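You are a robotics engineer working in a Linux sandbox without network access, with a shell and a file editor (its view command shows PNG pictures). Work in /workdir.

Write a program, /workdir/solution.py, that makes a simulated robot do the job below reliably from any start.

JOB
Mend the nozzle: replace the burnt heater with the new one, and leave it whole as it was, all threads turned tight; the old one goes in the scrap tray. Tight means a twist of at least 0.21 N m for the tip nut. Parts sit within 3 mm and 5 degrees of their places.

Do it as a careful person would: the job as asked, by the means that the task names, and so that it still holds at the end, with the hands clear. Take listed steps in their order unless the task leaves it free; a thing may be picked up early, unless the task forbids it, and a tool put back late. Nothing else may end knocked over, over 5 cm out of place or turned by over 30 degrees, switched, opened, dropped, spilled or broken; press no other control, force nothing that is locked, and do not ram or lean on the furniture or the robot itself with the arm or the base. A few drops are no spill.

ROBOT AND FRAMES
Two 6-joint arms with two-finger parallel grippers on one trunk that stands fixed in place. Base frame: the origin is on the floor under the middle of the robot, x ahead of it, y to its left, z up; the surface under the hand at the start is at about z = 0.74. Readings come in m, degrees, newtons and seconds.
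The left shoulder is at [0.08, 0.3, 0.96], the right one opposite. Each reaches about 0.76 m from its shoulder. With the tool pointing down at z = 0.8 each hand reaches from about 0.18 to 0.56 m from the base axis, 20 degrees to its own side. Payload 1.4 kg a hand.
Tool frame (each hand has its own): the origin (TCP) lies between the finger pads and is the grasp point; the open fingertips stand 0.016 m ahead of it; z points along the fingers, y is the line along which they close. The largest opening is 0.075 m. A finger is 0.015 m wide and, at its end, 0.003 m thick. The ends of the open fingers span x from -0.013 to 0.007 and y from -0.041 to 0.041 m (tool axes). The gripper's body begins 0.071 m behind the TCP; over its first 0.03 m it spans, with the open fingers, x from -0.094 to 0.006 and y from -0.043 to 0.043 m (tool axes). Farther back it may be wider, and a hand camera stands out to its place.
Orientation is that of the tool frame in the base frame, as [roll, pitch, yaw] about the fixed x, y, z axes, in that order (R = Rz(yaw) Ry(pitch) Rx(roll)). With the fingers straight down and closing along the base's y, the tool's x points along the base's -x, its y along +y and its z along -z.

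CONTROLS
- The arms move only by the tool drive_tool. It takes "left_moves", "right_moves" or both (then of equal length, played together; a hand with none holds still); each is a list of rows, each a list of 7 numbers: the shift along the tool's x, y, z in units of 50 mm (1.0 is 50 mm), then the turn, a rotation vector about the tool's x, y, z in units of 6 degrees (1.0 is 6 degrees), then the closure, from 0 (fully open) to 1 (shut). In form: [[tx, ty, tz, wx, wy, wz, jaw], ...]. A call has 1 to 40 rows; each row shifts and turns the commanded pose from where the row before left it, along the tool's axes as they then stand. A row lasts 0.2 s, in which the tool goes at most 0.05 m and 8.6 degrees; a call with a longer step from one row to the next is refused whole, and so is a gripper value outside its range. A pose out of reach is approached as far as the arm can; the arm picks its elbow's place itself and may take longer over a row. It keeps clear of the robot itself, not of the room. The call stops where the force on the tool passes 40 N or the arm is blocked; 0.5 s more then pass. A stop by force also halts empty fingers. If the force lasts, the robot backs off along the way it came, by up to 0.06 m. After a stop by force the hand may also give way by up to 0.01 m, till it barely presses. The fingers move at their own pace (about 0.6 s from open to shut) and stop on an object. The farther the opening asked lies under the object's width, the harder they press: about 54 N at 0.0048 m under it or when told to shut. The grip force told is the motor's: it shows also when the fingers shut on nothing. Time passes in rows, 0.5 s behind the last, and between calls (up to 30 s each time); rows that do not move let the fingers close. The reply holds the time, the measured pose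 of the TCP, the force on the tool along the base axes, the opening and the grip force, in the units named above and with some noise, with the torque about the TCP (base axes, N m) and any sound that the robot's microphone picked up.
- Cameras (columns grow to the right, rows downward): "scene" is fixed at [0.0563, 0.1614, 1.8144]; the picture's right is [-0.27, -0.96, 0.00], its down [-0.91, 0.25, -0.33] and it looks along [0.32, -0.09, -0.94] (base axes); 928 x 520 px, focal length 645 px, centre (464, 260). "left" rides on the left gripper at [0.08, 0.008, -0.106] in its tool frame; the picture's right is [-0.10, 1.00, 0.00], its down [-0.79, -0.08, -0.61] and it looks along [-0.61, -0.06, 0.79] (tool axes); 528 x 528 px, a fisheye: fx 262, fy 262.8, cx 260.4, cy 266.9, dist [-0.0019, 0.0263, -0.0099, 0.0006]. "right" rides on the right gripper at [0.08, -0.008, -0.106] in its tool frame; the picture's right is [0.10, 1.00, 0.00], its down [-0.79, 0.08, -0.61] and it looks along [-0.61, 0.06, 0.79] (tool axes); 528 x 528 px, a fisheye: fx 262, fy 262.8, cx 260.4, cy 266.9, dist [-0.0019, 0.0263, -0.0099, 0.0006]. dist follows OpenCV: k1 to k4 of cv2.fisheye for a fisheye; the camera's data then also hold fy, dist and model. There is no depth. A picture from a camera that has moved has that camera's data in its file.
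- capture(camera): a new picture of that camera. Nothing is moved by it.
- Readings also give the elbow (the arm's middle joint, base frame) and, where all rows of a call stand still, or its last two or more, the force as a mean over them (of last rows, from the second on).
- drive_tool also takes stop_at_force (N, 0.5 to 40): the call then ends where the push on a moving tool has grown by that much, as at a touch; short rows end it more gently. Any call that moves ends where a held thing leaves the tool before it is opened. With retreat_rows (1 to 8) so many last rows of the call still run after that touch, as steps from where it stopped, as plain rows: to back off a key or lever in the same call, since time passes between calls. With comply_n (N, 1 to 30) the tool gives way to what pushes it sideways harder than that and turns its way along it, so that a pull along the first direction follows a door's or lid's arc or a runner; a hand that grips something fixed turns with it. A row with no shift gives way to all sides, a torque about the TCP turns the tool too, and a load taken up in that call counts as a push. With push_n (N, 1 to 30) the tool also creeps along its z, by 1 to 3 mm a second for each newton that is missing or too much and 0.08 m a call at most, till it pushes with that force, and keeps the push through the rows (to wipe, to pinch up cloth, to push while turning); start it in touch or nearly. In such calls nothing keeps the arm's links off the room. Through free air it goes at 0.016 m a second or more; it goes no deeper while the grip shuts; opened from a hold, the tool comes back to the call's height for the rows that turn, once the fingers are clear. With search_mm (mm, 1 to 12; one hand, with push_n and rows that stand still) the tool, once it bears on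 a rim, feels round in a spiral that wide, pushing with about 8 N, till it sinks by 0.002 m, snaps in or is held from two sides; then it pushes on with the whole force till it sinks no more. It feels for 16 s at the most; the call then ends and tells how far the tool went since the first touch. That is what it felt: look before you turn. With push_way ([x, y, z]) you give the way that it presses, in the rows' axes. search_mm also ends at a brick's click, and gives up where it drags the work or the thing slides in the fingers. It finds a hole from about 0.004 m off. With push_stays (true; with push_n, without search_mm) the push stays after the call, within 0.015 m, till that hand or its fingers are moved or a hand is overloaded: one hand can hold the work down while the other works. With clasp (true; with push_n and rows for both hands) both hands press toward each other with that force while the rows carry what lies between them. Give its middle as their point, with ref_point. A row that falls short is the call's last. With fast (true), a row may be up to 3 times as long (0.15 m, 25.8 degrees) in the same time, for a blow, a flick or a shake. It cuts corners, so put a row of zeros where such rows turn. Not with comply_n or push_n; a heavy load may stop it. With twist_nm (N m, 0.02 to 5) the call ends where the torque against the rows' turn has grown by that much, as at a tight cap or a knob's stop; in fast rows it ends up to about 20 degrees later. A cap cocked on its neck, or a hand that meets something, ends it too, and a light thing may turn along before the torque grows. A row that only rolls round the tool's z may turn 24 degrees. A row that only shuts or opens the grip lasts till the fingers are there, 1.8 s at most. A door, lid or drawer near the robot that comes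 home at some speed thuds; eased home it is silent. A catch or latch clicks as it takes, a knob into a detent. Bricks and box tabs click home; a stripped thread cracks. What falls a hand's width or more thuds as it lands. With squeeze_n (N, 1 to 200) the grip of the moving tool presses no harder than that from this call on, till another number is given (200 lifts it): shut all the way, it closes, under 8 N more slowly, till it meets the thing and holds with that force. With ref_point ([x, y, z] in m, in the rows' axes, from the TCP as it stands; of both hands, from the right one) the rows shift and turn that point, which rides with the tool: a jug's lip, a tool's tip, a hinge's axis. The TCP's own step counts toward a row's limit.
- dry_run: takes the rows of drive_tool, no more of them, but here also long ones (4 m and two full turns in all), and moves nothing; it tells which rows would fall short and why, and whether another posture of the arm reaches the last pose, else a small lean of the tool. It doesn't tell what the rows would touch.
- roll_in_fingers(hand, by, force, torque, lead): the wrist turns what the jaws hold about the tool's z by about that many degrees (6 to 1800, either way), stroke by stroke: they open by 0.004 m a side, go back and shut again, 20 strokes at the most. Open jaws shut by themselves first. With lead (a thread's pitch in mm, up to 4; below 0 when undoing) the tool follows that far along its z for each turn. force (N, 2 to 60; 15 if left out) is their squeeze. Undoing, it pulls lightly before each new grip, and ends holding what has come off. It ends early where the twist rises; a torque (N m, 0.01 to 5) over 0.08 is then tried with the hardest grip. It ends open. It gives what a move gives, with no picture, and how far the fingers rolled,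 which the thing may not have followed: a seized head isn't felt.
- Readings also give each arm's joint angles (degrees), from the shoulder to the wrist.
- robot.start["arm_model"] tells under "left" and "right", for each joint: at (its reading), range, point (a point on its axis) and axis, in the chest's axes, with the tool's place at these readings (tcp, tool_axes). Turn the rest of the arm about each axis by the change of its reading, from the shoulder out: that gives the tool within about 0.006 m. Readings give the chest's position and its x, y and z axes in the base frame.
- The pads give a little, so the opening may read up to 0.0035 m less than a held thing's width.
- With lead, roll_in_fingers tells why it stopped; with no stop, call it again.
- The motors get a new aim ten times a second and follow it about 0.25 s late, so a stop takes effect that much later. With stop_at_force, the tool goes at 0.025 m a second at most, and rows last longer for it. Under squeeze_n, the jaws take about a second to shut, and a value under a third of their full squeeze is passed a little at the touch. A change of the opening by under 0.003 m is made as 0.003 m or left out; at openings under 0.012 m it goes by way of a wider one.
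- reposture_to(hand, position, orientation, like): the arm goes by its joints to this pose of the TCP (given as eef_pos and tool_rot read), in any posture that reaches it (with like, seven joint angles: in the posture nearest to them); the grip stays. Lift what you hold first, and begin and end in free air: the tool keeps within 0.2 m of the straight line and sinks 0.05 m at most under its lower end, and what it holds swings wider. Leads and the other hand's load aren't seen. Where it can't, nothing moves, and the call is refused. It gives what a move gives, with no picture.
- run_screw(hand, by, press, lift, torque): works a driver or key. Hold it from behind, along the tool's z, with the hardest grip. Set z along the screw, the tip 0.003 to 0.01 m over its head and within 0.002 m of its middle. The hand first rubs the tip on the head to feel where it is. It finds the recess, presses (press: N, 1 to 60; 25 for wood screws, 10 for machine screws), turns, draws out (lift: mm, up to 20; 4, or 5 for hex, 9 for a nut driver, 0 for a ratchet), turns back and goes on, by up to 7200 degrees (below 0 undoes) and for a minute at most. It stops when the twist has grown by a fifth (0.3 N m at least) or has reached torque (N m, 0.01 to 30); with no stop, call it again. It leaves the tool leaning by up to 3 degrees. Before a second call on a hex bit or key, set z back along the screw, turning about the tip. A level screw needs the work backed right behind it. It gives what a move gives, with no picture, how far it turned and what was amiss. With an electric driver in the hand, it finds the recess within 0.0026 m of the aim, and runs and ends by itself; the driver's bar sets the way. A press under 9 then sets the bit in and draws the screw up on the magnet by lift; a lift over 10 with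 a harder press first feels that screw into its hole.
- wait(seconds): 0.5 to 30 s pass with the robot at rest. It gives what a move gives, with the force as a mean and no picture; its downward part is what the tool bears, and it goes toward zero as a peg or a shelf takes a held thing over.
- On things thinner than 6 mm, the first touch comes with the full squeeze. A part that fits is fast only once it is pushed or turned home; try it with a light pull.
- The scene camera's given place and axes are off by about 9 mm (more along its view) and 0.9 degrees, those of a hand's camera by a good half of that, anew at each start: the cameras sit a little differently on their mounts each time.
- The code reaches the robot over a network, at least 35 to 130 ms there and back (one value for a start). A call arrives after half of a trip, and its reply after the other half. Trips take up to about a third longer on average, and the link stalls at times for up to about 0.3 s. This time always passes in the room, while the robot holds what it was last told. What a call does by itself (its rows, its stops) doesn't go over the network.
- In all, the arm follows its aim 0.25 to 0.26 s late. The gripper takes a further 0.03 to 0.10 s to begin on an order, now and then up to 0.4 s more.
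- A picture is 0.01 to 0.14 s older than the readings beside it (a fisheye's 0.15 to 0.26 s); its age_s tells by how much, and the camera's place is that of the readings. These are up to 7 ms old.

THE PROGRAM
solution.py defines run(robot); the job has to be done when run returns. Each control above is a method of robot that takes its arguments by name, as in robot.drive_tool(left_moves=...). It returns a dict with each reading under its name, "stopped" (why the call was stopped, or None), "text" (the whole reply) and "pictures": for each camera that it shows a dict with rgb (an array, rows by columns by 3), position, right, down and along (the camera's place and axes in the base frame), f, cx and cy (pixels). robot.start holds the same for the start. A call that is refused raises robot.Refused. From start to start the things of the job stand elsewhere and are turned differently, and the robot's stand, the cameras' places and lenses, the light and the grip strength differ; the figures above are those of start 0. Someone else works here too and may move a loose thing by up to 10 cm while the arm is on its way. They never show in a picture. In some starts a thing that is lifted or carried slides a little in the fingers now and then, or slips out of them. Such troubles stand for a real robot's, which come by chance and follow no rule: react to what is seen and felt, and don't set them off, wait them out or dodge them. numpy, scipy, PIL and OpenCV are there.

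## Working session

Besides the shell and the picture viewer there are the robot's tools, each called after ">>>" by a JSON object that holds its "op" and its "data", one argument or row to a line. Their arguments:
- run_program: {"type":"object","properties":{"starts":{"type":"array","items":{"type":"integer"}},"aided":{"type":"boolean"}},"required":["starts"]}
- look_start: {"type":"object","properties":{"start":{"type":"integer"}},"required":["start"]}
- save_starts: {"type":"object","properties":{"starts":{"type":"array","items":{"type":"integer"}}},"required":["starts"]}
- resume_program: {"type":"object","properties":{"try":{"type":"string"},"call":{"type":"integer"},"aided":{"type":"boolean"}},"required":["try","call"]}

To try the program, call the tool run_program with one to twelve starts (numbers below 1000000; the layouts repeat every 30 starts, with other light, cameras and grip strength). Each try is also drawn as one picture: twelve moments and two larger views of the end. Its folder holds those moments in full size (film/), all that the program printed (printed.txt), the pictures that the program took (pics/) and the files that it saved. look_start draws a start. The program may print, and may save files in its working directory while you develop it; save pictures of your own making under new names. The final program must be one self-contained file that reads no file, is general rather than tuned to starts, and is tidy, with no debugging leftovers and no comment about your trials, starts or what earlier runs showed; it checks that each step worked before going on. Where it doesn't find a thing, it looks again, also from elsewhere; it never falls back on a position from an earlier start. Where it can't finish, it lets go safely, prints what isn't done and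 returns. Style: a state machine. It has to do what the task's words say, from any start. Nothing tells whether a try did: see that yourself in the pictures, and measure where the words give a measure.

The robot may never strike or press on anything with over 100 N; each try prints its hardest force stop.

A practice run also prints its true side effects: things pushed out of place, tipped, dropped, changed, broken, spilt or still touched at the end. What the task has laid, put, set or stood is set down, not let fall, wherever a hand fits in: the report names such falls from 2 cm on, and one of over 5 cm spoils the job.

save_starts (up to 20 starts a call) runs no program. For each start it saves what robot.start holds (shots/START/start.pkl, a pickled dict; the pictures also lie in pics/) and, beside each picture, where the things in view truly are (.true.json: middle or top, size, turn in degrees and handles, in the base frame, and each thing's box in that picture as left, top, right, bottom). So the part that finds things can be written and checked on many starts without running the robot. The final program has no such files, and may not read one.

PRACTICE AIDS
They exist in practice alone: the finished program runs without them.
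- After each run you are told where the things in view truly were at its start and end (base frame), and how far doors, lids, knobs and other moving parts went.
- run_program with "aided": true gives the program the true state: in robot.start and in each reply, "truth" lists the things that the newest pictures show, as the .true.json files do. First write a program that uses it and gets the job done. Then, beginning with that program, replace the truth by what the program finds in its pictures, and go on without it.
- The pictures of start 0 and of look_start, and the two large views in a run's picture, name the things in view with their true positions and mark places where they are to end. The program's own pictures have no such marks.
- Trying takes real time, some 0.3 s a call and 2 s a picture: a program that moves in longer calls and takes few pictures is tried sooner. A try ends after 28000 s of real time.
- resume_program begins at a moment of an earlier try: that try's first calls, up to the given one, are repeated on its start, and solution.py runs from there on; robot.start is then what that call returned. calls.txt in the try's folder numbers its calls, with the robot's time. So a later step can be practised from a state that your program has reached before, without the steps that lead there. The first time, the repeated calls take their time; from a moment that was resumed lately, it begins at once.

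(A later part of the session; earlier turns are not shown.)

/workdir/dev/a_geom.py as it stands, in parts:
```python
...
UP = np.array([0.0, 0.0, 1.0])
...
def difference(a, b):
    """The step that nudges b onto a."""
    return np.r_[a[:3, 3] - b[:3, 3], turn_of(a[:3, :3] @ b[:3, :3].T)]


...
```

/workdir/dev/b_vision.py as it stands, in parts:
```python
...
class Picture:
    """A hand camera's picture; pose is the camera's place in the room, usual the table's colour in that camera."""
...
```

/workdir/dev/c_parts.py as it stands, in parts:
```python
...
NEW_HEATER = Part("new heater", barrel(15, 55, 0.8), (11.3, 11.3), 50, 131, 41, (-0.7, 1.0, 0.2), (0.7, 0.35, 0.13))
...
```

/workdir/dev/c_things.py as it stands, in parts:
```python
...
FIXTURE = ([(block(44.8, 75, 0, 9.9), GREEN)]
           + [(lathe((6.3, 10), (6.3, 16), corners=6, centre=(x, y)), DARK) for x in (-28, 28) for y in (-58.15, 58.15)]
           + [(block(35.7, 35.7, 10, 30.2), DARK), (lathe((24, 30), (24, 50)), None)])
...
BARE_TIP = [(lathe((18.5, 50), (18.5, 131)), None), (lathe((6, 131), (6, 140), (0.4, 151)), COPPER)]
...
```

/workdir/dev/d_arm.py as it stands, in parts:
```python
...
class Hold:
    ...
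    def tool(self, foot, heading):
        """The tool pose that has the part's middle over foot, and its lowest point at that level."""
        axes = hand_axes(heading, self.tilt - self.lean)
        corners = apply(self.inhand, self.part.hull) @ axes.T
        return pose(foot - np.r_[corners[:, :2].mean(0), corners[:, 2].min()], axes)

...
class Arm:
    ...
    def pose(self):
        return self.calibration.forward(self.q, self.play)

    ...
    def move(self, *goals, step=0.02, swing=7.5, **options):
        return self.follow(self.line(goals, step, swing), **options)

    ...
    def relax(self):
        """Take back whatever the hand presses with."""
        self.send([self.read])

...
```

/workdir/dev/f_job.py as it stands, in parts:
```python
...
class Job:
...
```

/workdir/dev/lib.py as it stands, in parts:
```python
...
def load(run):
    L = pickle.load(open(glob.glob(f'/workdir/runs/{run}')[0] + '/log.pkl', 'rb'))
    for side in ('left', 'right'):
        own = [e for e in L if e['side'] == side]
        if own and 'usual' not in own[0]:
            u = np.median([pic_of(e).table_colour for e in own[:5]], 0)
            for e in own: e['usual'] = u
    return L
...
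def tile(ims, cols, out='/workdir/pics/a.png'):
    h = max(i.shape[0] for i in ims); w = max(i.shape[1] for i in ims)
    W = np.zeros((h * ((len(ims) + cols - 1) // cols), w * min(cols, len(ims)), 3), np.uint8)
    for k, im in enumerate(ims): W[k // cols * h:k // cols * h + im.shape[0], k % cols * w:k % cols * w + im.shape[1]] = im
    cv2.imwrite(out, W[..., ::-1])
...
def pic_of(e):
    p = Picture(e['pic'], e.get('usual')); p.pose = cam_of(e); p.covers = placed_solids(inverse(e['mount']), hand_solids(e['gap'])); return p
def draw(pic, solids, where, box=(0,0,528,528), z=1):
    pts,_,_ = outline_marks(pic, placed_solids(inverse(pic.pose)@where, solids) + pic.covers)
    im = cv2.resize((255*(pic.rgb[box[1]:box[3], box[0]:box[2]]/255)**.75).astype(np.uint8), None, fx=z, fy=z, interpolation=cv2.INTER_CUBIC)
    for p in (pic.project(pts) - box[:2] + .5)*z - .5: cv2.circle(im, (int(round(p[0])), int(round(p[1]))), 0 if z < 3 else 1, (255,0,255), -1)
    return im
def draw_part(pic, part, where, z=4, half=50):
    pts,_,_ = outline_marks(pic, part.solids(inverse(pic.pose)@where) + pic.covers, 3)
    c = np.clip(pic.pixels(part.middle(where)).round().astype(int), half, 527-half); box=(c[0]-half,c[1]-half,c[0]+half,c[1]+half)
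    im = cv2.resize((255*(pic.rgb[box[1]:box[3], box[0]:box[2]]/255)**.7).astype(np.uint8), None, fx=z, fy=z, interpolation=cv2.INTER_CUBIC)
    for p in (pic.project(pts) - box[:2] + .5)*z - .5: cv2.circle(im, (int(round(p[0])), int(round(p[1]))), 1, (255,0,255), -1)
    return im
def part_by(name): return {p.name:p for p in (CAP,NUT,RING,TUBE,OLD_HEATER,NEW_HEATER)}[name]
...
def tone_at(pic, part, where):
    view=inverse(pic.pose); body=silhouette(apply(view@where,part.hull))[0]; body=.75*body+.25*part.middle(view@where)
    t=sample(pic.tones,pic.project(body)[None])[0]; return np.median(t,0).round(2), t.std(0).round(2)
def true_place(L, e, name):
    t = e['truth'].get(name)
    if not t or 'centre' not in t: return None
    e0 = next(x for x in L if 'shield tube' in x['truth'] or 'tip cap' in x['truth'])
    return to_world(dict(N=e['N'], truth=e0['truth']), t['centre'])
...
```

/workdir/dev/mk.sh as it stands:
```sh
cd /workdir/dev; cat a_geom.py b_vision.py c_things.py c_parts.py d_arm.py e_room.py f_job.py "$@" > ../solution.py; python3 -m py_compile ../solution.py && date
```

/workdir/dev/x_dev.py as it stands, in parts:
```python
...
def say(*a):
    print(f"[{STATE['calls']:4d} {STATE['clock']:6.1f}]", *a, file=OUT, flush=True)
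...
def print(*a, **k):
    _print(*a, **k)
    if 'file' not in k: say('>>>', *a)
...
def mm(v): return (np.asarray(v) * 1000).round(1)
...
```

```bash
cd /workdir/runs; tail -n 36 $(ls -d 025*)/dev.txt | cut -c1-170
```

```text
[ 161    0.0] == unscrew part=tip nut arm=left stack=4 cpu=0
[ 162  269.4]       l n=0 grip=[ -1.5   0.3 178.6] hd=28.9 lag=[ 0.1  2.  -2.3  1.6  0.1  0.1] F=[-2.  1. -1.] Mz=0.0 gap=53.0 
[ 163  274.2]       l n=20 grip=[ -1.   -1.5 174.7] hd=-31.3 lag=[-0.1 -1.2  0.5 -0.4 -0.3 -0.4] F=[ 1. -1. -0.] Mz=0.01 gap=53.0 
[ 164  274.2]   look#0 sighted=True trim=[ 0.7  0.2 -0.5  0.1  0.   0. ]
[ 164  274.2]   on_post tip nut at [  0.4  -0.1 125.7] yaw=27.8 lean=0.3 score=0.71 true z=127.5 yaw=58.0 tilt=0
[ 165  275.6]       l n=2 grip=[ -0.7   1.  137. ] hd=-31.4 lag=[ 0.1 -1.2  1.2 -1.2  0.4 -0. ] F=[ 2. -1.  0.] Mz=-0.01 gap=53.0 
[ 166  277.2]       l n=4 grip=[ -1.2  -0.4 138.9] hd=-92.6 lag=[-0.1  0.3  0.3 -0.4 -0.3  0. ] F=[-2.  1.  0.] Mz=0.0 gap=53.0 {'fast': True}
[ 167  277.2]   look#1 sighted=True trim=[-0.3 -0.4  0.2  0.2 -0.   0.2]
[ 167  277.2]   on_post tip nut at [ -0.2  -0.1 126.4] yaw=27.5 lean=0.2 score=0.69 true z=127.5 yaw=58.0 tilt=0
[ 168  278.4]       l n=1 grip=[ -1.2   0.9 139.6] hd=-92.4 lag=[-0.2  0.2  0.5 -0.8 -0.2 -0.4] F=[-2.  1.  1.] Mz=-0.01 gap=53.0 
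[ 169  279.2]       l n=1 grip=[ -1.2   0.9 139.9] hd=-92.3 lag=[-0.  -0.   0.1 -0.1 -0.  -0. ] F=[-2. -0. -0.] Mz=-0.04 gap=53.0 
[ 170  280.6]       l n=0 grip=[ -0.3   0.8 139.3] hd=-92.3 lag=[-0.  -0.1  0.1  0.2 -0.1 -0. ] F=[ 0. -1.  0.] Mz=0.03 gap=28.2 {'squeeze_n': 50}
[ 171  281.6]       l n=1 grip=[  0.2   1.4 139.7] hd=-88.3 lag=[-0.  -0.7  0.5 -1.2  0.7  4. ] F=[2. 0. 0.] Mz=-0.74 gap=28.2 
[ 172  281.6]    nut (array([480.,  50., 874.]), 1.0, 0)
[ 173  282.9]       l n=2 grip=[  1.    2.  139.7] hd=-84.0 lag=[-0.1 -0.5  0.2 -1.2  1.   7.2] F=[ 4. -1.  2.] Mz=-1.13 gap=29.2 
[ 174  282.9]    nut (array([480.,  50., 874.]), 1.0, 0)
[ 175  284.1]       l n=2 grip=[  1.3  -0.1 139.6] hd=-75.8 lag=[-0.1 -0.3 -0.3 -0.3  1.1  6.3] F=[ 5. -1.  0.] Mz=-1.01 gap=30.9 
[ 176  284.1]    nut (array([480.,  50., 874.]), 1.0, 0)
[ 177  285.4]       l n=2 grip=[  2.2  -3.  139.6] hd=-67.2 lag=[-0.2 -0.6  0.2  0.   1.3  4.9] F=[ 4. -2.  3.] Mz=-0.8 gap=32.0 
[ 178  285.4]    nut (array([480.,  50., 874.]), 1.0, 0)
[ 179  286.6]       l n=2 grip=[  7.4  -8.  140.1] hd=-56.4 lag=[-0.  -0.9  0.8  1.5  1.3  1.6] F=[ 3. -2.  0.] Mz=-0.09 gap=28.2 
[ 180  286.6]    nut (array([480.,  50., 874.]), -14.0, 0)
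[ 181  288.3]    !! stopped in row 3 (left hand): the held thing left the tool; the commanded pose is now the measured one ['stopped in row 3 (left hand): the held thing 
[ 181  288.3] >>> Trouble: the left hand was stopped: stopped in row 3 (left hand): the held thing left the tool; the commanded pose is now the measured one.
[ 181  288.3] == recover part=tip nut arm=left stack=4 cpu=1
```

```bash
cd /workdir/dev; cat > x_t.py <<'E'
RESUME=('024_start21',161)
def nut(arm):
    t = arm.robot.capture(camera='left')['truth']; t = {x['name']: x for x in t}.get('tip nut')
    say('   nut', t and (mm(t['centre']), t['yaw'], t['tilt']))
def swing(job, hold, level, heading, **options):
    arm = job.arm
    if options: return _swing(job, hold, level, heading, **options)
    h = arm.heading
    def pull(d):
        before = arm.pose
        arm.move(hold.tool(job.post + (level + d) * UP, arm.heading)); nut(arm)
        if arm.pose[2, 3] > before[2, 3] + .005: raise Halt
        arm.relax()
    say('pull'); pull(.01)
    say('turn to stop'); _swing(job, hold, level, h + 40, twist_nm=0.25); nut(arm); pull(.01)
    for back in (10, 20):
        say('in', back); _swing(job, hold, level, h - back); nut(arm)
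        say('out'); _swing(job, hold, level, h + 40, twist_nm=0.25); nut(arm); pull(.01)
    raise Halt
_swing = Job.swing; Job.swing = swing
STOP_AT = lambda job, name: name == 'recover'
FIRST = lambda job, name: job.unscrew
E
sh mk.sh x_dev.py x_t.py
```

```text
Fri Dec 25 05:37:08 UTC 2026
```

>>> {"op": "resume_program", "data": {
  "try": "024_start21",
  "call": 161,
  "aided": true
}}

```text
start 21: the program ran to its end; ended at 290 s after 20 calls; force stops 0; side effects: hn nut is still touched; picture: runs/026_start21/film.png
truly, at the start (base frame, m): new heater middle [0.535, -0.039, 0.768], turned -121.0 degrees; shield tube middle [0.48, 0.05, 0.823], turned -90.0 degrees; insulating ring middle [0.48, 0.05, 0.853], turned -90.0 degrees; tip nut middle [0.48, 0.05, 0.865], turned -90.0 degrees; tip cap middle [0.48, 0.05, 0.881], turned -90.0 degrees; burnt heater middle [0.48, 0.05, 0.817], turned -90.0 degrees; scrap top [0.5, -0.23, 0.744], turned -90.0 degrees; scrap tray middle [0.5, -0.23, 0.754], turned -90.0 degrees; core middle [0.249, 0.03, 0.764], turned -78.0 degrees
truly, at the end (base frame, m): new heater middle [0.535, -0.039, 0.768], turned -121.0 degrees; shield tube middle [0.48, 0.05, 0.823], turned -90.0 degrees; insulating ring middle [0.48, 0.05, 0.853], turned -90.0 degrees; tip nut middle [0.48, 0.05, 0.885], turned 37.0 degrees; tip cap middle [0.426, 0.189, 0.748], turned -76.0 degrees; burnt heater middle [0.48, 0.05, 0.817], turned -90.0 degrees; scrap top [0.5, -0.23, 0.744], turned -90.0 degrees; core middle [0.249, 0.03, 0.764], turned -78.0 degrees; scrap tray middle [0.5, -0.23, 0.754], turned -90.0 degrees; leaflet middle [0.799, 0.085, 0.873], turned -85.0 degrees
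end unscrew clock 289.4 calls 181
```

```bash
cd /workdir/runs; tail -n +13 $(ls -d 026*)/dev.txt | cut -c1-150
```

```text
[ 171  281.4]       l n=1 grip=[  0.9  -1.6 142.9] hd=-92.4 lag=[ 0.2 -0.7  0.3 -0.3  0.3 -0.4] F=[-1.  1. -1.] Mz=0.01 gap=53.0 
[ 172  282.4]       l n=1 grip=[ -0.4  -2.1 138.8] hd=-93.1 lag=[-0.1 -0.5  0.7 -0.6 -0.1  0.1] F=[ 1. -1.  1.] Mz=0.01 gap=53.0 
[ 173  283.2]       l n=1 grip=[ -0.5  -1.8 138.7] hd=-93.0 lag=[-0.  -0.  -0.  -0.  -0.1 -0. ] F=[-2.  0.  0.] Mz=-0.01 gap=53.0 
[ 174  284.6]       l n=0 grip=[ -0.7  -1.8 138.7] hd=-93.1 lag=[-0.  -0.1  0.1 -0.2 -0.   0. ] F=[-2.  1. -1.] Mz=0.01 gap=28.2 {'squeeze_n': 50}
[ 174  284.6] pull
[ 175  285.6]       l n=1 grip=[ -0.2  -1.3 143.3] hd=-93.2 lag=[-0.4 -0.3  0.1  0.3  0.5 -0.3] F=[-1.  2. -0.] Mz=-0.02 gap=28.2 
[ 176  285.6]    nut (array([480.,  50., 878.]), -2.0, 0)
[ 177  286.4]       l n=1 grip=[ -0.1  -1.7 143.3] hd=-93.2 lag=[-0.  -0.1  0.1 -0.   0.1 -0. ] F=[ 1. -1. -0.] Mz=0.02 gap=28.2 
[ 177  286.4] turn to stop
[ 178  288.4]       l n=6 grip=[ -0.   -1.4 139.5] hd=-53.4 lag=[ 0.1 -0.7  0.5 -0.3  1.   0.5] F=[ 4. -4.  0.] Mz=-0.01 gap=28.2 {'twist_nm': 0.25}
[ 179  288.4]    nut (array([480.,  50., 874.]), 37.0, 0)
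[ 180  289.4]       l n=1 grip=[  0.2  -1.1 150.2] hd=-53.5 lag=[-0.1 -0.  -0.   0.2  0.8 -0.2] F=[ 2. -1. -2.] Mz=-0.03 gap=28.2 
[ 181  289.4]    nut (array([480.,  50., 885.]), 37.0, 0)
```

```bash
cd /workdir/runs; n=$(grep -n "pick_up part=new heater" 024_start21/dev.txt | head -1 | cut -d: -f1); tail -n +$n 024_start21/dev.txt | sed 's/F=\[[^]]*\]//' | cut -c1-200 | head -62; echo; n=$(grep -n "pick_up part=new heater" 024_start24/dev.txt | head -1 | cut -d: -f1); tail -n +$n 024_start24/dev.txt | grep -E 'spot|==' | cut -c1-200 | grep -v 'r=0.3 -> False' | head -24
```

```text
[ 371  562.3] == pick_up part=new heater arm=right stack=0 cpu=21
[ 372  566.1]       r n=11 grip=[-143.2 -469.6  214.6] hd=-23.7 lag=[-0.2 -0.4  0.1  0.4  0.2  0.2]  Mz=-0.01 gap=53.4 
[ 372  566.1] == pick_up part=new heater arm=left stack=0 cpu=22
[ 373  567.5]       l n=0 grip=[-148.5  372.8  220.8] hd=24.2 lag=[ 0.4 -0.4  1.4 -1.7 -1.1  0.6]  Mz=0.01 gap=53.4 
[ 374  572.3]       l n=20 grip=[ 55.2 -86.6 103.9] hd=-25.8 lag=[ 0.2  0.6 -0.3 -1.   0.6  0.3]  Mz=-0.05 gap=53.4 
[ 375  572.3]   look#50 sighted=True trim=[ 1.1  0.6 -0.1 -0.3 -0.3 -0.2]
[ 375  572.3]   spot new heater r=0.025 -> True [527.3 -40.  738.3] axis=[0.   0.01 1.  ] err=[ 0.9 -1.3 -2.2] truetilt=0 scores=[(0.41, 1)]
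[ 376  574.1]       l n=4 grip=[ 51.1 -85.5  71.3] hd=-25.9 lag=[ 0.4  1.1  0.2 -2.   0.7 -0. ]  Mz=0.0 gap=53.4 
[ 377  574.1]   look#51 sighted=True trim=[ 2.2  1.  -0.5 -0.  -0.  -0.1]
[ 377  574.1]   spot new heater r=0.025 -> True [526.8 -39.4 738.7] axis=[0.01 0.   1.  ] err=[ 0.5 -1.1 -1.8] truetilt=0 scores=[(0.44, 1)]
[ 378  575.8]       l n=3 grip=[ 49.9 -86.1  40.8] hd=-25.9 lag=[ 0.2  1.8 -1.3 -0.8  0.  -0.1]  Mz=-0.01 gap=53.4 
[ 379  576.8]       l n=1 grip=[ 51.2 -88.7  35.6] hd=-26.3 lag=[ 0.1  1.4 -2.  -0.7 -0.  -0.1]  Mz=-0.02 gap=53.4 
[ 380  577.8]       l n=1 grip=[ 49.  -85.6  32.1] hd=-26.0 lag=[ 0.2  1.2 -2.2  0.1  0.5  0.3]  Mz=-0.02 gap=53.4 
[ 381  578.7]       l n=1 grip=[ 49.8 -85.9  32.4] hd=-25.9 lag=[ 0.   1.3 -2.3 -0.5  0.1  0. ]  Mz=0.02 gap=53.4 
[ 382  579.7]       l n=1 grip=[ 50.1 -86.9  33. ] hd=-26.1 lag=[-0.   0.5 -2.5  0.  -0.4 -0.2]  Mz=0.0 gap=53.4 
[ 383  580.7]       l n=1 grip=[ 48.4 -83.9  32. ] hd=-25.9 lag=[-0.1  0.9 -2.7  0.   0.1 -0.1]  Mz=-0.01 gap=53.4 
[ 384  581.7]       l n=1 grip=[ 48.2 -86.3  32.5] hd=-26.2 lag=[ 0.   1.  -2.3 -0.8 -0.1 -0. ]  Mz=0.03 gap=53.4 
[ 385  582.7]       l n=1 grip=[ 51.1 -87.7  33.7] hd=-26.1 lag=[ 0.1  1.2 -2.4 -0.3  0.6 -0.1]  Mz=-0.03 gap=53.4 
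[ 386  583.6]       l n=1 grip=[ 50.8 -85.8  33.4] hd=-25.9 lag=[ 0.1  1.4 -2.6  0.7  0.3 -0. ]  Mz=0.01 gap=53.4 
[ 387  584.6]       l n=1 grip=[ 47.7 -85.9  32.2] hd=-26.1 lag=[ 0.   1.4 -2.5  0.4 -0.2 -0.1]  Mz=-0.02 gap=53.4 
[ 388  585.6]       l n=1 grip=[ 49.3 -86.2  32.8] hd=-26.2 lag=[ 0.   1.4 -2.5 -0.4  0.6 -0.2]  Mz=0.03 gap=53.4 
[ 389  586.6]       l n=1 grip=[ 48.3 -84.3  30.1] hd=-25.8 lag=[-0.   1.4 -3.   0.6  0.4  0.2]  Mz=-0.01 gap=53.4 
[ 390  587.6]       l n=1 grip=[ 47.5 -84.9  32.4] hd=-26.1 lag=[-0.   1.5 -2.5 -0.  -0.4 -0.3]  Mz=0.0 gap=53.4 
[ 391  588.5]       l n=1 grip=[ 38.9 -78.   22.8] hd=-26.1 lag=[-0.   0.3 -2.2 -0.  -0.1  0. ]  Mz=-0.04 gap=53.4 
[ 392  591.0]       l n=0 grip=[ 38.2 -78.   23.5] hd=-26.1 lag=[ 0.1  0.3 -2.1 -0.4  0.   0. ]  Mz=0.01 gap=25.5 {'squeeze_n': 40}
[ 392  591.0] >>> Trouble: the jaws shut to 25 mm, not on the new heater.
[ 392  591.0] == recover part=new heater arm=left stack=0 cpu=23
[ 393  591.8]       l n=1 grip=[ 37.3 -77.4  22.5] hd=-26.1 lag=[-0.   0.7 -1.6  1.4  0.  -0. ]  Mz=0.0 gap=25.5 
[ 394  592.8]       l n=0 grip=[ 36.1 -76.5  22.1] hd=-26.2 lag=[ 0.   0.6 -1.5  0.9  0.   0. ]  Mz=-0.01 gap=53.4 
[ 395  594.6]       l n=5 grip=[ 28.8 -70.9  59.5] hd=-26.1 lag=[-0.  -0.8 -1.8  0.  -0.1 -0. ]  Mz=-0.05 gap=53.4 
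[ 395  594.6] == seek part=new heater arm=left stack=0 cpu=23
[ 396  596.8]       l n=7 grip=[-27.8 -31.3 201.5] hd=-35.7 lag=[-0.3 -1.9  1.  -1.1 -0.6 -0.7]  Mz=0.01 gap=53.4 
[ 397  596.8]   look#52 sighted=True trim=[ 0.1 -0.2 -0.9  0.3 -0.1  0. ]
[ 397  596.8]   spot new heater r=0.3 -> False False ('true', array([527.6, -36.3, 768. ]), 0, [(0.43, 1), (0.42, 1), (0.25, 0), (0.24, 0)])
[ 398  601.7]       l n=17 grip=[-26.3 -28.5 209.8] hd=14.4 lag=[ 0.2  0.2  0.6 -1.5  0.4  0.1]  Mz=-0.06 gap=53.4 
[ 399  601.7]   look#53 sighted=True trim=[ 0.2  0.1 -0.1  0.4  0.  -0. ]
[ 399  601.7]   spot new heater r=0.3 -> False False ('true', array([527.6, -36.3, 768. ]), 0, [(0.43, 1), (0.43, 1), (0.18, 0), (0.14, 0)])
[ 400  609.5]       l n=32 grip=[-27.9 -32.  205.1] hd=-81.3 lag=[ 0.  -1.1  0.9 -1.8 -0.2 -0.1]  Mz=0.03 gap=53.4 
[ 401  609.5]   look#54 sighted=True trim=[-0.2 -1.3 -0.8  0.1  0.3  0.2]
[ 401  609.5]   spot new heater r=0.3 -> False False ('true', array([527.6, -36.3, 768. ]), 0, [(0.09, 1), (0.06, 0), (0.05, 0), (0.05, 0)])
[ 402  613.9]       l n=15 grip=[-80.5  11.3 209.4] hd=-35.9 lag=[ 0.2 -1.4  1.5 -2.5  0.3  0.5]  Mz=-0.03 gap=53.4 
[ 403  613.9]   look#55 sighted=True trim=[-0.5 -0.6 -0.4  0.2  0.2 -0.2]
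[ 403  613.9]   spot new heater r=0.3 -> False False ('true', array([527.6, -36.3, 768. ]), 0, [(0.42, 1), (0.41, 1), (0.2, 0), (0.2, 0)])
[ 404  616.1]       l n=4 grip=[-80.   78.3 209.8] hd=-27.3 lag=[-0.1 -0.8  0.7 -2.  -0.3  0.3]  Mz=-0.01 gap=53.4 
[ 405  616.1]   look#56 sighted=True trim=[-0.4 -0.6  2.1  0.2  0.3 -0.1]
[ 405  616.1]   spot new heater r=0.3 -> False False ('true', array([527.6, -36.3, 768. ]), 0, [(0.24, 1), (0.21, 1), (0.19, 1), (0.16, 0)])
[ 406  620.8]       l n=17 grip=[-42.5  63.7 210.3] hd=23.2 lag=[ 0.3  0.3  0.4 -1.5  0.3  0.3]  Mz=0.0 gap=53.4 
[ 407  620.8]   look#57 sighted=True trim=[-0.6  0.8  0.3  0.  -0.1 -0.1]
[ 407  620.8]   spot new heater r=0.3 -> False False ('true', array([527.6, -36.3, 768. ]), 0, [(0.45, 1), (0.44, 1), (0.23, 0), (0.22, 0)])
[ 408  628.6]       l n=32 grip=[-43.7  58.3 210. ] hd=-72.4 lag=[-0.4 -0.6  1.1 -2.1 -1.  -0.4]  Mz=0.03 gap=53.4 
[ 409  628.6]   look#58 sighted=True trim=[-1.7  0.5  0.4 -0.3 -0.1  0.1]
[ 409  628.6]   spot new heater r=0.3 -> False False ('true', array([527.6, -36.3, 768. ]), 0, [(0.06, 0), (0.0, 0)])
[ 410  633.0]       l n=15 grip=[-141.4  113.4  213.5] hd=-26.8 lag=[ 0.2 -0.7  1.5 -2.9  0.3  0.4]  Mz=-0.03 gap=53.4 
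[ 411  633.0]   look#59 sighted=True trim=[-1.7 -0.8  2.1  0.2  0.3 -0.1]
[ 411  633.0]   spot new heater r=0.3 -> False False ('true', array([527.6, -36.3, 768. ]), 0, [(0.15, 1), (0.0, 1), (0.0, 1), (0.0, 0)])
[ 412  636.8]       l n=12 grip=[-85.6 292.8 213.6] hd=7.0 lag=[-0.1  0.4  0.9 -2.9 -1.   0.8]  Mz=0.01 gap=53.4 
[ 413  636.8]   look#60 sighted=False trim=[-1.7 -0.8  2.1  0.2  0.3 -0.1]
[ 413  636.8]   spot new heater r=0.3 -> False False ('true', array([527.6, -36.3, 768. ]), 0, [])
[ 414  641.4]       l n=18 grip=[-46.4 301.5 213.5] hd=57.7 lag=[ 0.3  0.7  0.4 -1.4 -0.3  0.5]  Mz=-0.05 gap=53.4 
[ 415  641.4]   look#61 sighted=False trim=[-1.7 -0.8  2.1  0.2  0.3 -0.1]
[ 415  641.4]   spot new heater r=0.3 -> False False ('true', array([527.6, -36.3, 768. ]), 0, [])
[ 416  648.8]       l n=32 grip=[-44.5 296.9 211.2] hd=-38.0 lag=[-0.2 -0.9  1.8 -2.7 -1.4  0.1]  Mz=0.03 gap=53.4 

[ 234  363.4] == pick_up part=new heater arm=left stack=0 cpu=11
[ 237  367.9]   spot new heater r=0.025 -> False False ('true', array([599.3,  66.8, 768. ]), 0, [(0.12, 1)])
[ 237  367.9]   spot new heater r=0.125 -> False False ('true', array([599.3,  66.8, 768. ]), 0, [(0.23, 1), (0.12, 1), (0.05, 1)])
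[ 237  367.9] == recover part=new heater arm=left stack=0 cpu=12
[ 239  370.1] == seek part=new heater arm=left stack=0 cpu=12
[ 243  378.2]   spot new heater r=0.3 -> True [600.5  66.6 737.9] axis=[0. 0. 1.] err=[ 1.2 -0.2 -2.6] truetilt=0 scores=[(0.56, 1), (0.24, 0), (0.24, 0), (0.2, 0)]
[ 243  378.2] == pick_up part=new heater arm=left stack=0 cpu=13
[ 246  383.6]   spot new heater r=0.025 -> False False ('true', array([599.3,  66.8, 768. ]), 0, [(0.15, 1)])
[ 246  383.6]   spot new heater r=0.125 -> False False ('true', array([599.3,  66.8, 768. ]), 0, [(0.23, 1), (0.15, 1)])
[ 246  383.6] == recover part=new heater arm=left stack=0 cpu=15
[ 248  385.6] == seek part=new heater arm=left stack=0 cpu=15
[ 250  388.6]   spot new heater r=0.3 -> True [600.4  66.5 737.9] axis=[-0.  0.  1.] err=[ 1.  -0.2 -2.6] truetilt=0 scores=[(0.62, 1), (0.33, 0), (0.24, 0), (0.18, 0)]
[ 250  388.6] == pick_up part=new heater arm=left stack=0 cpu=15
[ 253  394.1]   spot new heater r=0.025 -> False False ('true', array([599.3,  66.8, 768. ]), 0, [(0.11, 1)])
[ 253  394.1]   spot new heater r=0.125 -> False False ('true', array([599.3,  66.8, 768. ]), 0, [(0.11, 1), (0.09, 1), (0.05, 1), (0.05, 1)])
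[ 253  394.1] == recover part=new heater arm=left stack=0 cpu=17
[ 255  396.1] == seek part=new heater arm=left stack=0 cpu=17
[ 314  553.2] == seek part=new heater arm=right stack=0 cpu=32
[ 316  555.6]   spot new heater r=0.3 -> True [605.9  66.5 740. ] axis=[0. 0. 1.] err=[ 6.6 -0.3 -0.5] truetilt=0 scores=[(0.55, 1), (0.28, 0), (0.24, 0), (0.0, 1)]
[ 316  555.6] == pick_up part=new heater arm=right stack=0 cpu=32
[ 317  562.0] == pick_up part=new heater arm=left stack=0 cpu=34
[ 320  569.9]   spot new heater r=0.025 -> True [600.5  67.1 739. ] axis=[-0.01 -0.01  1.  ] err=[ 1.  -0.  -1.5] truetilt=0 scores=[(0.52, 1)]
[ 322  571.5]   spot new heater r=0.025 -> True [597.6  66.1 736.3] axis=[-0.   -0.01  1.  ] err=[-1.9 -0.9 -4.2] truetilt=0 scores=[(0.53, 1)]
[ 336  586.0] == put_on part=new heater arm=left stack=0 cpu=36
```

```bash
cd /workdir/dev; cat > t7.py <<'E'
from lib import *
for f in ('d_arm','e_room','f_job'): exec(open(f+'.py').read())
class U(pickle.Unpickler):
    def persistent_load(self, i): return None if i[0]=='robot' else part_by(i[1]) if i[0]=='part' else globals()[i[1]]
job,name,ny=U(open('/workdir/runs/024_start21/cp_161.pkl','rb')).load(); a=job.arm
print(a.q, a.q+a.lag, a.calibration.values.round(2), np.linalg.norm(a.read[:3,3]-[.08,.3,.96]))
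L=load('024_start24'); ims=[]; ks=[k for k,e in enumerate(L) if e['tag']=='pick_up' and not e['hold'] and 'new heater' in e['truth'] and not e['stack']]
print(ks); ks=ks[-5:-1]
for k in ks:
    e=L[k]; p=pic_of(e); ims.append(cv2.resize((255*(p.rgb/255)**.75).astype(np.uint8),(400,400)))
for k in ks:
    e=L[k]; p=pic_of(e); c=true_place(L,e,'new heater'); w=pose(c-[0,0,.0275])
    ims.append(draw_part(p,NEW_HEATER,w,z=3,half=66)); print(k,e['ok'],tone_at(p,NEW_HEATER,w), math.degrees(math.acos(-e['tool'][2,2])))
tile(ims,4)
E
python3 t7.py
```

```text
Traceback (most recent call last):
  File "/workdir/dev/t7.py", line 5, in <module>
    job,name,ny=U(open('/workdir/runs/024_start21/cp_161.pkl','rb')).load(); a=job.arm
                ~~~~~~~~~~~~~~~~~~~~~~~~~~~~~~~~~~~~~~~~~~~~~~~~~~~~~~~~~^^
AttributeError: Can't get attribute 'Refused' on <module '__main__' from '/workdir/dev/t7.py'>
```

View /workdir/pics/a.png

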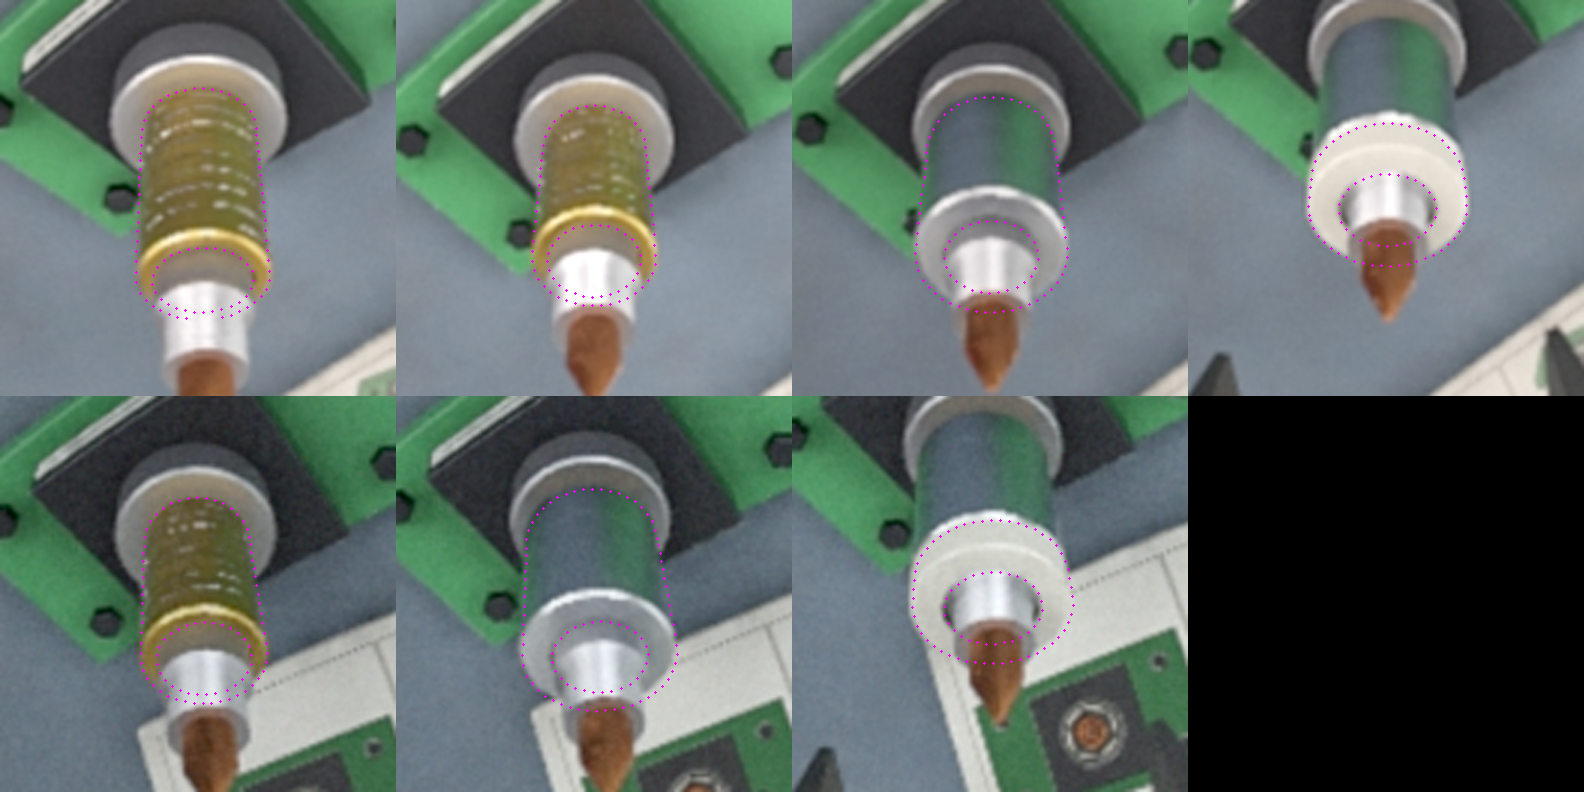

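```bash
cd /workdir/dev; cat >> lib.py <<'E'
for _f in ('d_arm','e_room','f_job'): exec(open(f'/workdir/dev/{_f}.py').read())
class U(pickle.Unpickler):
    def persistent_load(self, i): return None if i[0]=='robot' else part_by(i[1]) if i[0]=='part' else globals()[i[1]]
    def find_class(self, m, n): return Exception if n=='Refused' else super().find_class(m, n)
def checkpoint(run, call): return U(open(f'/workdir/runs/{run}/cp_{call}.pkl','rb')).load()[0]
E
cat > t7.py <<'E'
from lib import *
a=checkpoint('024_start21',161).arm
print(a.q, a.q+a.lag, a.calibration.values.round(2), np.linalg.norm(a.read[:3,3]-[.08,.3,.96]))
L=load('024_start24'); ims=[]; ks=[k for k,e in enumerate(L) if e['tag']=='pick_up' and not e['hold'] and 'new heater' in e['truth'] and not e['stack']]
print(ks); ks=ks[-5:-1]
for k in ks:
    e=L[k]; p=pic_of(e); ims.append(cv2.resize((255*(p.rgb/255)**.75).astype(np.uint8),(300,300)))
for k in ks:
    e=L[k]; p=pic_of(e); c=true_place(L,e,'new heater'); w=pose(c-[0,0,.0275])
    ims.append(draw_part(p,NEW_HEATER,w,z=3,half=50)); print(k,e['ok'],tone_at(p,NEW_HEATER,w), math.degrees(math.acos(-e['tool'][2,2])))
tile(ims,4)
E
python3 t7.py
```

```text
[ 29.9443  52.3669  39.5693  80.5352 100.3179  58.4333] [ 30.0467  54.3015  37.355   82.0214 100.4092  58.5459] [  0.83   0.4   -0.95  -1.21   2.08   0.21 -11.93   2.94   2.3    0.03   0.11   0.53   1.23] 0.469282207205856
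[33, 36, 38, 68, 69]
33 False (array([-0.05, -0.  , -0.01], dtype=float32), array([0.3 , 0.42, 0.1 ], dtype=float32)) 25.12310663793251
36 False (array([-0.12, -0.01, -0.01], dtype=float32), array([0.27, 0.41, 0.09], dtype=float32)) 25.653827543534018
38 False (array([-0.03, -0.02, -0.01], dtype=float32), array([0.3 , 0.4 , 0.09], dtype=float32)) 25.20870755818194
68 True (array([-0.67,  1.13,  0.17], dtype=float32), array([0.72, 0.27, 0.07], dtype=float32)) 29.817002359445304
```

View /workdir/pics/a.png

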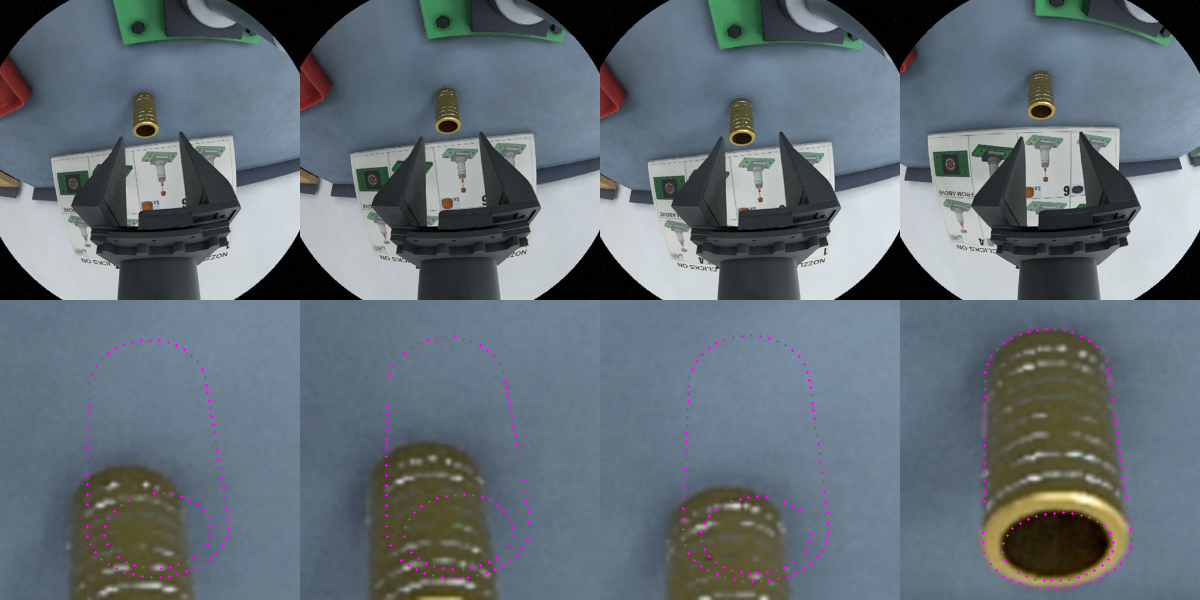

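```bash
cd /workdir/runs; grep -E '^\[ (22[6-9]|23[0-9]|24[0-6]) ' 024_start24/dev.txt | cut -c1-190
```

```text
[ 226  354.7]   look#31 sighted=False trim=[ 0.1  0.5 -1.2 -0.1 -0.   0. ] held share=0.68 foot_in_tool=[20.1 -0.1 41.8] axis=[-0.475  0.001 -0.88 ] lean=1.6 foot=[  -4.7 -251.9   48.6] err=
[ 226  354.7]   tray True [ 483.9 -146.2  736.6]
[ 227  356.4]       l n=2 foot=[  -5.7 -257.5    8.1] hd=-45.7 lag=[ 0.2  0.2  0.5 -1.4  0.2 -0.3] F=[ 1. -2. -2.] Mz=-0.01 gap=29.0 
[ 228  357.6]       l n=2 foot=[  -2.9 -261.5    6. ] hd=-46.0 lag=[ 0.   0.3  0.7 -1.   0.  -0.2] F=[ 2. -2.  2.] Mz=0.02 gap=29.0 
[ 229  358.7]       l n=2 foot=[  -3.5 -260.9    4.9] hd=-46.0 lag=[ 0.1  1.   0.4 -1.   0.5  0.1] F=[-2.  2.  2.] Mz=0.01 gap=29.0 
[ 230  360.1]       l n=3 foot=[  -2.3 -262.1    4.9] hd=-46.0 lag=[-0.2  1.3  0.4 -1.1  0.3 -0. ] F=[ 1. -0.  1.] Mz=0.05 gap=29.0 
[ 231  360.9]       l n=1 foot=[  -2.2 -262.8    6.3] hd=-46.0 lag=[ 0.1  0.1  0.2 -0.2  0.1  0. ] F=[ 1. -3.  1.] Mz=0.05 gap=29.0 
[ 232  361.8]       l n=0 grip=[  -1.2 -262.9   46.1] hd=-45.9 lag=[ 0.   0.   0.2 -0.3 -0.  -0.1] F=[-1. -1.  0.] Mz=0.0 gap=53.9 
[ 233  363.4]       l n=4 grip=[  -0.8 -263.1  109. ] hd=-46.0 lag=[ 0.  -1.  -0.3  0.5 -0.   0.1] F=[-0.  1.  0.] Mz=0.0 gap=53.9 
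[ 234  363.4]   look#32 sighted=False trim=[ 0.1  0.5 -1.2 -0.1 -0.   0. ]
[ 234  363.4]   spot burnt heater r=0.025 -> True [ 469.7 -124.2  746.6] axis=[0.   0.01 1.  ] err=[ 2.2 -4.   3.1] truetilt=0 scores=[(0.76, 1)]
[ 234  363.4] == pick_up part=new heater arm=left stack=0 cpu=11
[ 235  365.4]       l n=0 grip=[  -0.7 -263.2  109.3] hd=-46.0 lag=[ 0.  -1.1 -0.1  0.4 -0.   0.1] F=[-0. -0. -0.] Mz=0.01 gap=53.9 
[ 236  367.9]       l n=8 grip=[129.5 -73.1 105.8] hd=-3.9 lag=[-0.1  0.6 -0.1  0.4  0.7  0.8] F=[-5.  2. -1.] Mz=-0.02 gap=53.9 
[ 237  367.9]   look#33 sighted=False trim=[ 0.1  0.5 -1.2 -0.1 -0.   0. ]
[ 237  367.9]   spot new heater r=0.025 -> False False ('true', array([599.3,  66.8, 768. ]), 0, [(0.12, 1)])
[ 237  367.9]   spot new heater r=0.125 -> False False ('true', array([599.3,  66.8, 768. ]), 0, [(0.23, 1), (0.12, 1), (0.05, 1)])
[ 237  367.9] >>> Trouble: the new heater isn't where it was.
[ 237  367.9] == recover part=new heater arm=left stack=0 cpu=12
[ 238  369.2]       l n=1 grip=[127.5 -72.4  98. ] hd=-3.6 lag=[-0.1 -1.6  1.5 -1.2  0.  -0.3] F=[-3.  1. -1.] Mz=0.01 gap=53.9 
[ 239  370.1]       l n=1 grip=[126.9 -72.1  96. ] hd=-3.7 lag=[ 0.  -0.2  0.  -0.  -0.  -0. ] F=[-2.  2. -1.] Mz=0.0 gap=53.9 
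[ 239  370.1] == seek part=new heater arm=left stack=0 cpu=12
[ 240  373.4]       l n=12 grip=[ 26.2 -30.6 211.1] hd=-23.6 lag=[-0.2 -0.9  1.1 -1.1 -0.4 -0.3] F=[ 3. -1.  2.] Mz=0.03 gap=53.9 
[ 241  373.4]   look#34 sighted=False trim=[ 0.1  0.5 -1.2 -0.1 -0.   0. ]
[ 241  373.4]   spot new heater r=0.3 -> False False ('true', array([599.3,  66.8, 768. ]), 0, [(0.28, 1), (0.16, 0), (0.16, 0), (0.14, 0)])
[ 242  378.2]       l n=17 grip=[ 30.7 -28.1 209.5] hd=26.6 lag=[ 0.4  0.5 -0.2  0.4  0.6  0.7] F=[-2.  0. -0.] Mz=-0.03 gap=53.9 
[ 243  378.2]   look#35 sighted=True trim=[-0.7  0.7 -0.7  0.4  0.  -0.1]
[ 243  378.2]   spot new heater r=0.3 -> True [600.5  66.6 737.9] axis=[0. 0. 1.] err=[ 1.2 -0.2 -2.6] truetilt=0 scores=[(0.56, 1), (0.24, 0), (0.24, 0), (0.2, 0)]
[ 243  378.2] == pick_up part=new heater arm=left stack=0 cpu=13
[ 244  380.6]       l n=0 grip=[ 29.9 -27.8 209.8] hd=26.4 lag=[ 0.3  0.5 -0.3  0.5  0.5  0.6] F=[-2.  1. -1.] Mz=-0.01 gap=53.9 
[ 245  383.6]       l n=11 grip=[129.8 -75.8 104.1] hd=-3.6 lag=[-0.2  1.1 -1.5  0.8 -0.7 -0.3] F=[-4.  2. -0.] Mz=0.02 gap=53.9 
[ 246  383.6]   look#36 sighted=False trim=[-0.7  0.7 -0.7  0.4  0.  -0.1]
[ 246  383.6]   spot new heater r=0.025 -> False False ('true', array([599.3,  66.8, 768. ]), 0, [(0.15, 1)])
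[ 246  383.6]   spot new heater r=0.125 -> False False ('true', array([599.3,  66.8, 768. ]), 0, [(0.23, 1), (0.15, 1)])
[ 246  383.6] >>> Trouble: the new heater isn't where it was.
[ 246  383.6] == recover part=new heater arm=left stack=0 cpu=15
```

```bash
cd /workdir/dev; cat > t7.py <<'E'
from lib import *
L=load('024_start24'); ims=[]
for k in (32,33,34,35,36,38,68):
    e=L[k]; p=pic_of(e); raw=Picture(e['pic'])
    print(k,e['pic'].get('age_s'),(difference(p.pose,raw.pose)*[1e3,1e3,1e3,1,1,1]).round(1))
    if k in (33,34,35): ims.append(draw(p,FIXTURE+BARE_TIP,e['N'],box=(64,0,528,330)))
tile(ims,3)
for c in (234,243): a=checkpoint('024_start24',c).arm; print(a.calibration.values.round(2), len(a.calibration.sightings))
for c in (237,239,246): a=checkpoint('024_start24',c).arm; print(c,a.q.round(1))
E
python3 t7.py
```

```text
32 0.226 [-4.5  5.  -2.1  3.4  5.1 -0.2]
33 0.238 [-1.9 -7.6 -1.   1.3  5.8 -0.3]
34 0.238 [-2.9 -4.  -1.2  1.3  6.  -0.2]
35 0.236 [ 1.3 -2.1 -1.6  1.9  5.3 -0. ]
36 0.209 [-2.2 -7.5 -0.2  1.8  5.8 -0.5]
38 0.239 [ 3.7 -8.2  5.7  0.8  4.2  0.1]
68 0.226 [-8.6 -5.7 -6.7  2.3  4.8 -0.1]
[ 1.5  -1.05  0.75  5.6  -0.45  1.89 24.17  2.49 -6.29  0.01  0.06  0.32  1.11] 21
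[ 1.46 -1.09  0.68  5.71 -0.44  1.85 23.96  2.3  -6.67  0.02  0.06  0.31  1.04] 22
237 [24.3 64.1 35.3 51.  99.7 18.2]
239 [24.3 65.6 34.4 51.8 99.7 18.5]
246 [24.5 63.8 36.5 49.5 99.7 18.9]
```

View /workdir/pics/a.png

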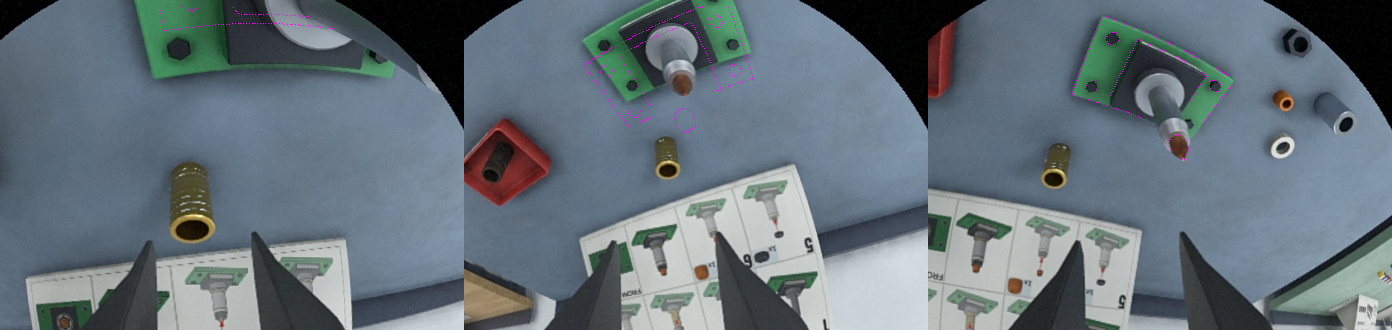

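```bash
cd /workdir/dev; cat > x_t.py <<'E'
RESUME=('024_start24',234)
_look = Job.look
def look(job):
    arm = job.arm; ims = []
    for k in range(3):
        r = arm.robot.capture(camera='left'); p = r['pictures']['left']; ims.append(np.float32(p['rgb']))
        say('cap', r['clock'], p['age_s'], r['left_joint angles'], np.abs(cv2.blur(ims[-1] - ims[0], (5, 5))).mean().round(2))
        arm.robot.wait(seconds=0.5)
    return _look(job)
Job.look = look
STOP_AT = lambda job, name: name in ('put_on', 'recover')
FIRST = lambda job, name: job.pick_up
E
sh mk.sh x_dev.py x_t.py
```

```text
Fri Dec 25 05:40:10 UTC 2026
```

>>> {"op": "resume_program", "data": {
  "try": "024_start24",
  "call": 234,
  "aided": true
}}

```text
start 24: the program ran to its end; ended at 368 s after 3 calls; force stops 0; side effects: none; picture: runs/027_start24/film.png
truly, at the start (base frame, m): new heater middle [0.611, 0.083, 0.768], turned -76.0 degrees; shield tube middle [0.48, 0.15, 0.823], turned -90.0 degrees; insulating ring middle [0.48, 0.15, 0.853], turned -90.0 degrees; tip nut middle [0.48, 0.15, 0.865], turned -90.0 degrees; tip cap middle [0.48, 0.15, 0.881], turned -90.0 degrees; burnt heater middle [0.48, 0.15, 0.817], turned -90.0 degrees; scrap top [0.5, -0.13, 0.744], turned -90.0 degrees; scrap tray middle [0.5, -0.13, 0.754], turned -90.0 degrees; core middle [0.249, 0.13, 0.764], turned -78.0 degrees
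truly, at the end (base frame, m): new heater middle [0.611, 0.083, 0.768], turned -76.0 degrees; shield tube middle [0.383, 0.358, 0.765], turned -60.0 degrees; insulating ring middle [0.471, 0.348, 0.745], turned -64.0 degrees; tip nut middle [0.354, 0.26, 0.746], turned -36.0 degrees; tip cap middle [0.419, 0.296, 0.748], turned -71.0 degrees; burnt heater middle [0.487, -0.109, 0.771], turned -115.0 degrees; scrap top [0.5, -0.13, 0.744], turned -90.0 degrees; leaflet middle [0.819, 0.045, 0.873], turned -89.0 degrees; scrap tray middle [0.5, -0.13, 0.754], turned -90.0 degrees; core middle [0.249, 0.13, 0.764], turned -78.0 degrees
Traceback (most recent call last):
  File "solution.py", line 1840, in run
    job.run(FIRST(job, name) if FIRST else getattr(job, name))
    ~~~~~~~^^^^^^^^^^^^^^^^^^^^^^^^^^^^^^^^^^^^^^^^^^^^^^^^^^^
  File "solution.py", line 1114, in run
    state = state()
  File "solution.py", line 1827, in g
    return f(job)
  File "solution.py", line 1555, in pick_up
    picture, middle = self.look(), part.middle(self.loose[part])
                      ~~~~~~~~~^^
  File "solution.py", line 1852, in look
    say('cap', r['clock'], p['age_s'], r['left_joint angles'], np.abs(cv2.blur(ims[-1] - ims[0], (5, 5))).mean().round(2))
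               ~^^^^^^^^^
KeyError: 'clock'

end pick_up clock 367.9 calls 237
```

```bash
cd /workdir/runs; cat $(ls -d 027*)/dev.txt | cut -c1-170 | head -24
```

```text
[ 234    0.0] == pick_up part=new heater arm=left stack=0 cpu=0
[ 235  365.4]       l n=0 grip=[  -0.7 -263.2  109.3] hd=-45.9 lag=[ 0.  -1.  -0.2  0.4 -0.   0.1] F=[-0.  1. -0.] Mz=-0.01 gap=53.9 
[ 236  367.9]       l n=8 grip=[127.3 -73.3 102.9] hd=-3.8 lag=[-0.2  0.7 -0.7  0.5  0.6  0.5] F=[-3.  2. -1.] Mz=-0.03 gap=53.9 
[ 237  367.9] >>> Traceback (most recent call last):
  File "solution.py", line 1840, in run
    job.run(FIRST(job, name) if FIRST else getattr(job, name))
    ~~~~~~~^^^^^^^^^^^^^^^^^^^^^^^^^^^^^^^^^^^^^^^^^^^^^^^^^^^
  File "solution.py", line 1114, in run
    state = state()
  File "solution.py", line 1827, in g
    return f(job)
  File "solution.py", line 1555, in pick_up
    picture, middle = self.look(), part.middle(self.loose[part])
                      ~~~~~~~~~^^
  File "solution.py", line 1852, in look
    say('cap', r['clock'], p['age_s'], r['left_joint angles'], np.abs(cv2.blur(ims[-1] - ims[0], (5, 5))).mean().round(2))
               ~^^^^^^^^^
KeyError: 'clock'
```

```bash
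cd /workdir/dev; sed -i "s/r\['clock'\], p\['age_s'\], r\['left_joint angles'\],/p['age_s'], STATE['clock'], np.round(p['position'], 4),/" x_t.py; sh mk.sh x_dev.py x_t.py
```

```text
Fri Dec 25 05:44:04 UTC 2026
```

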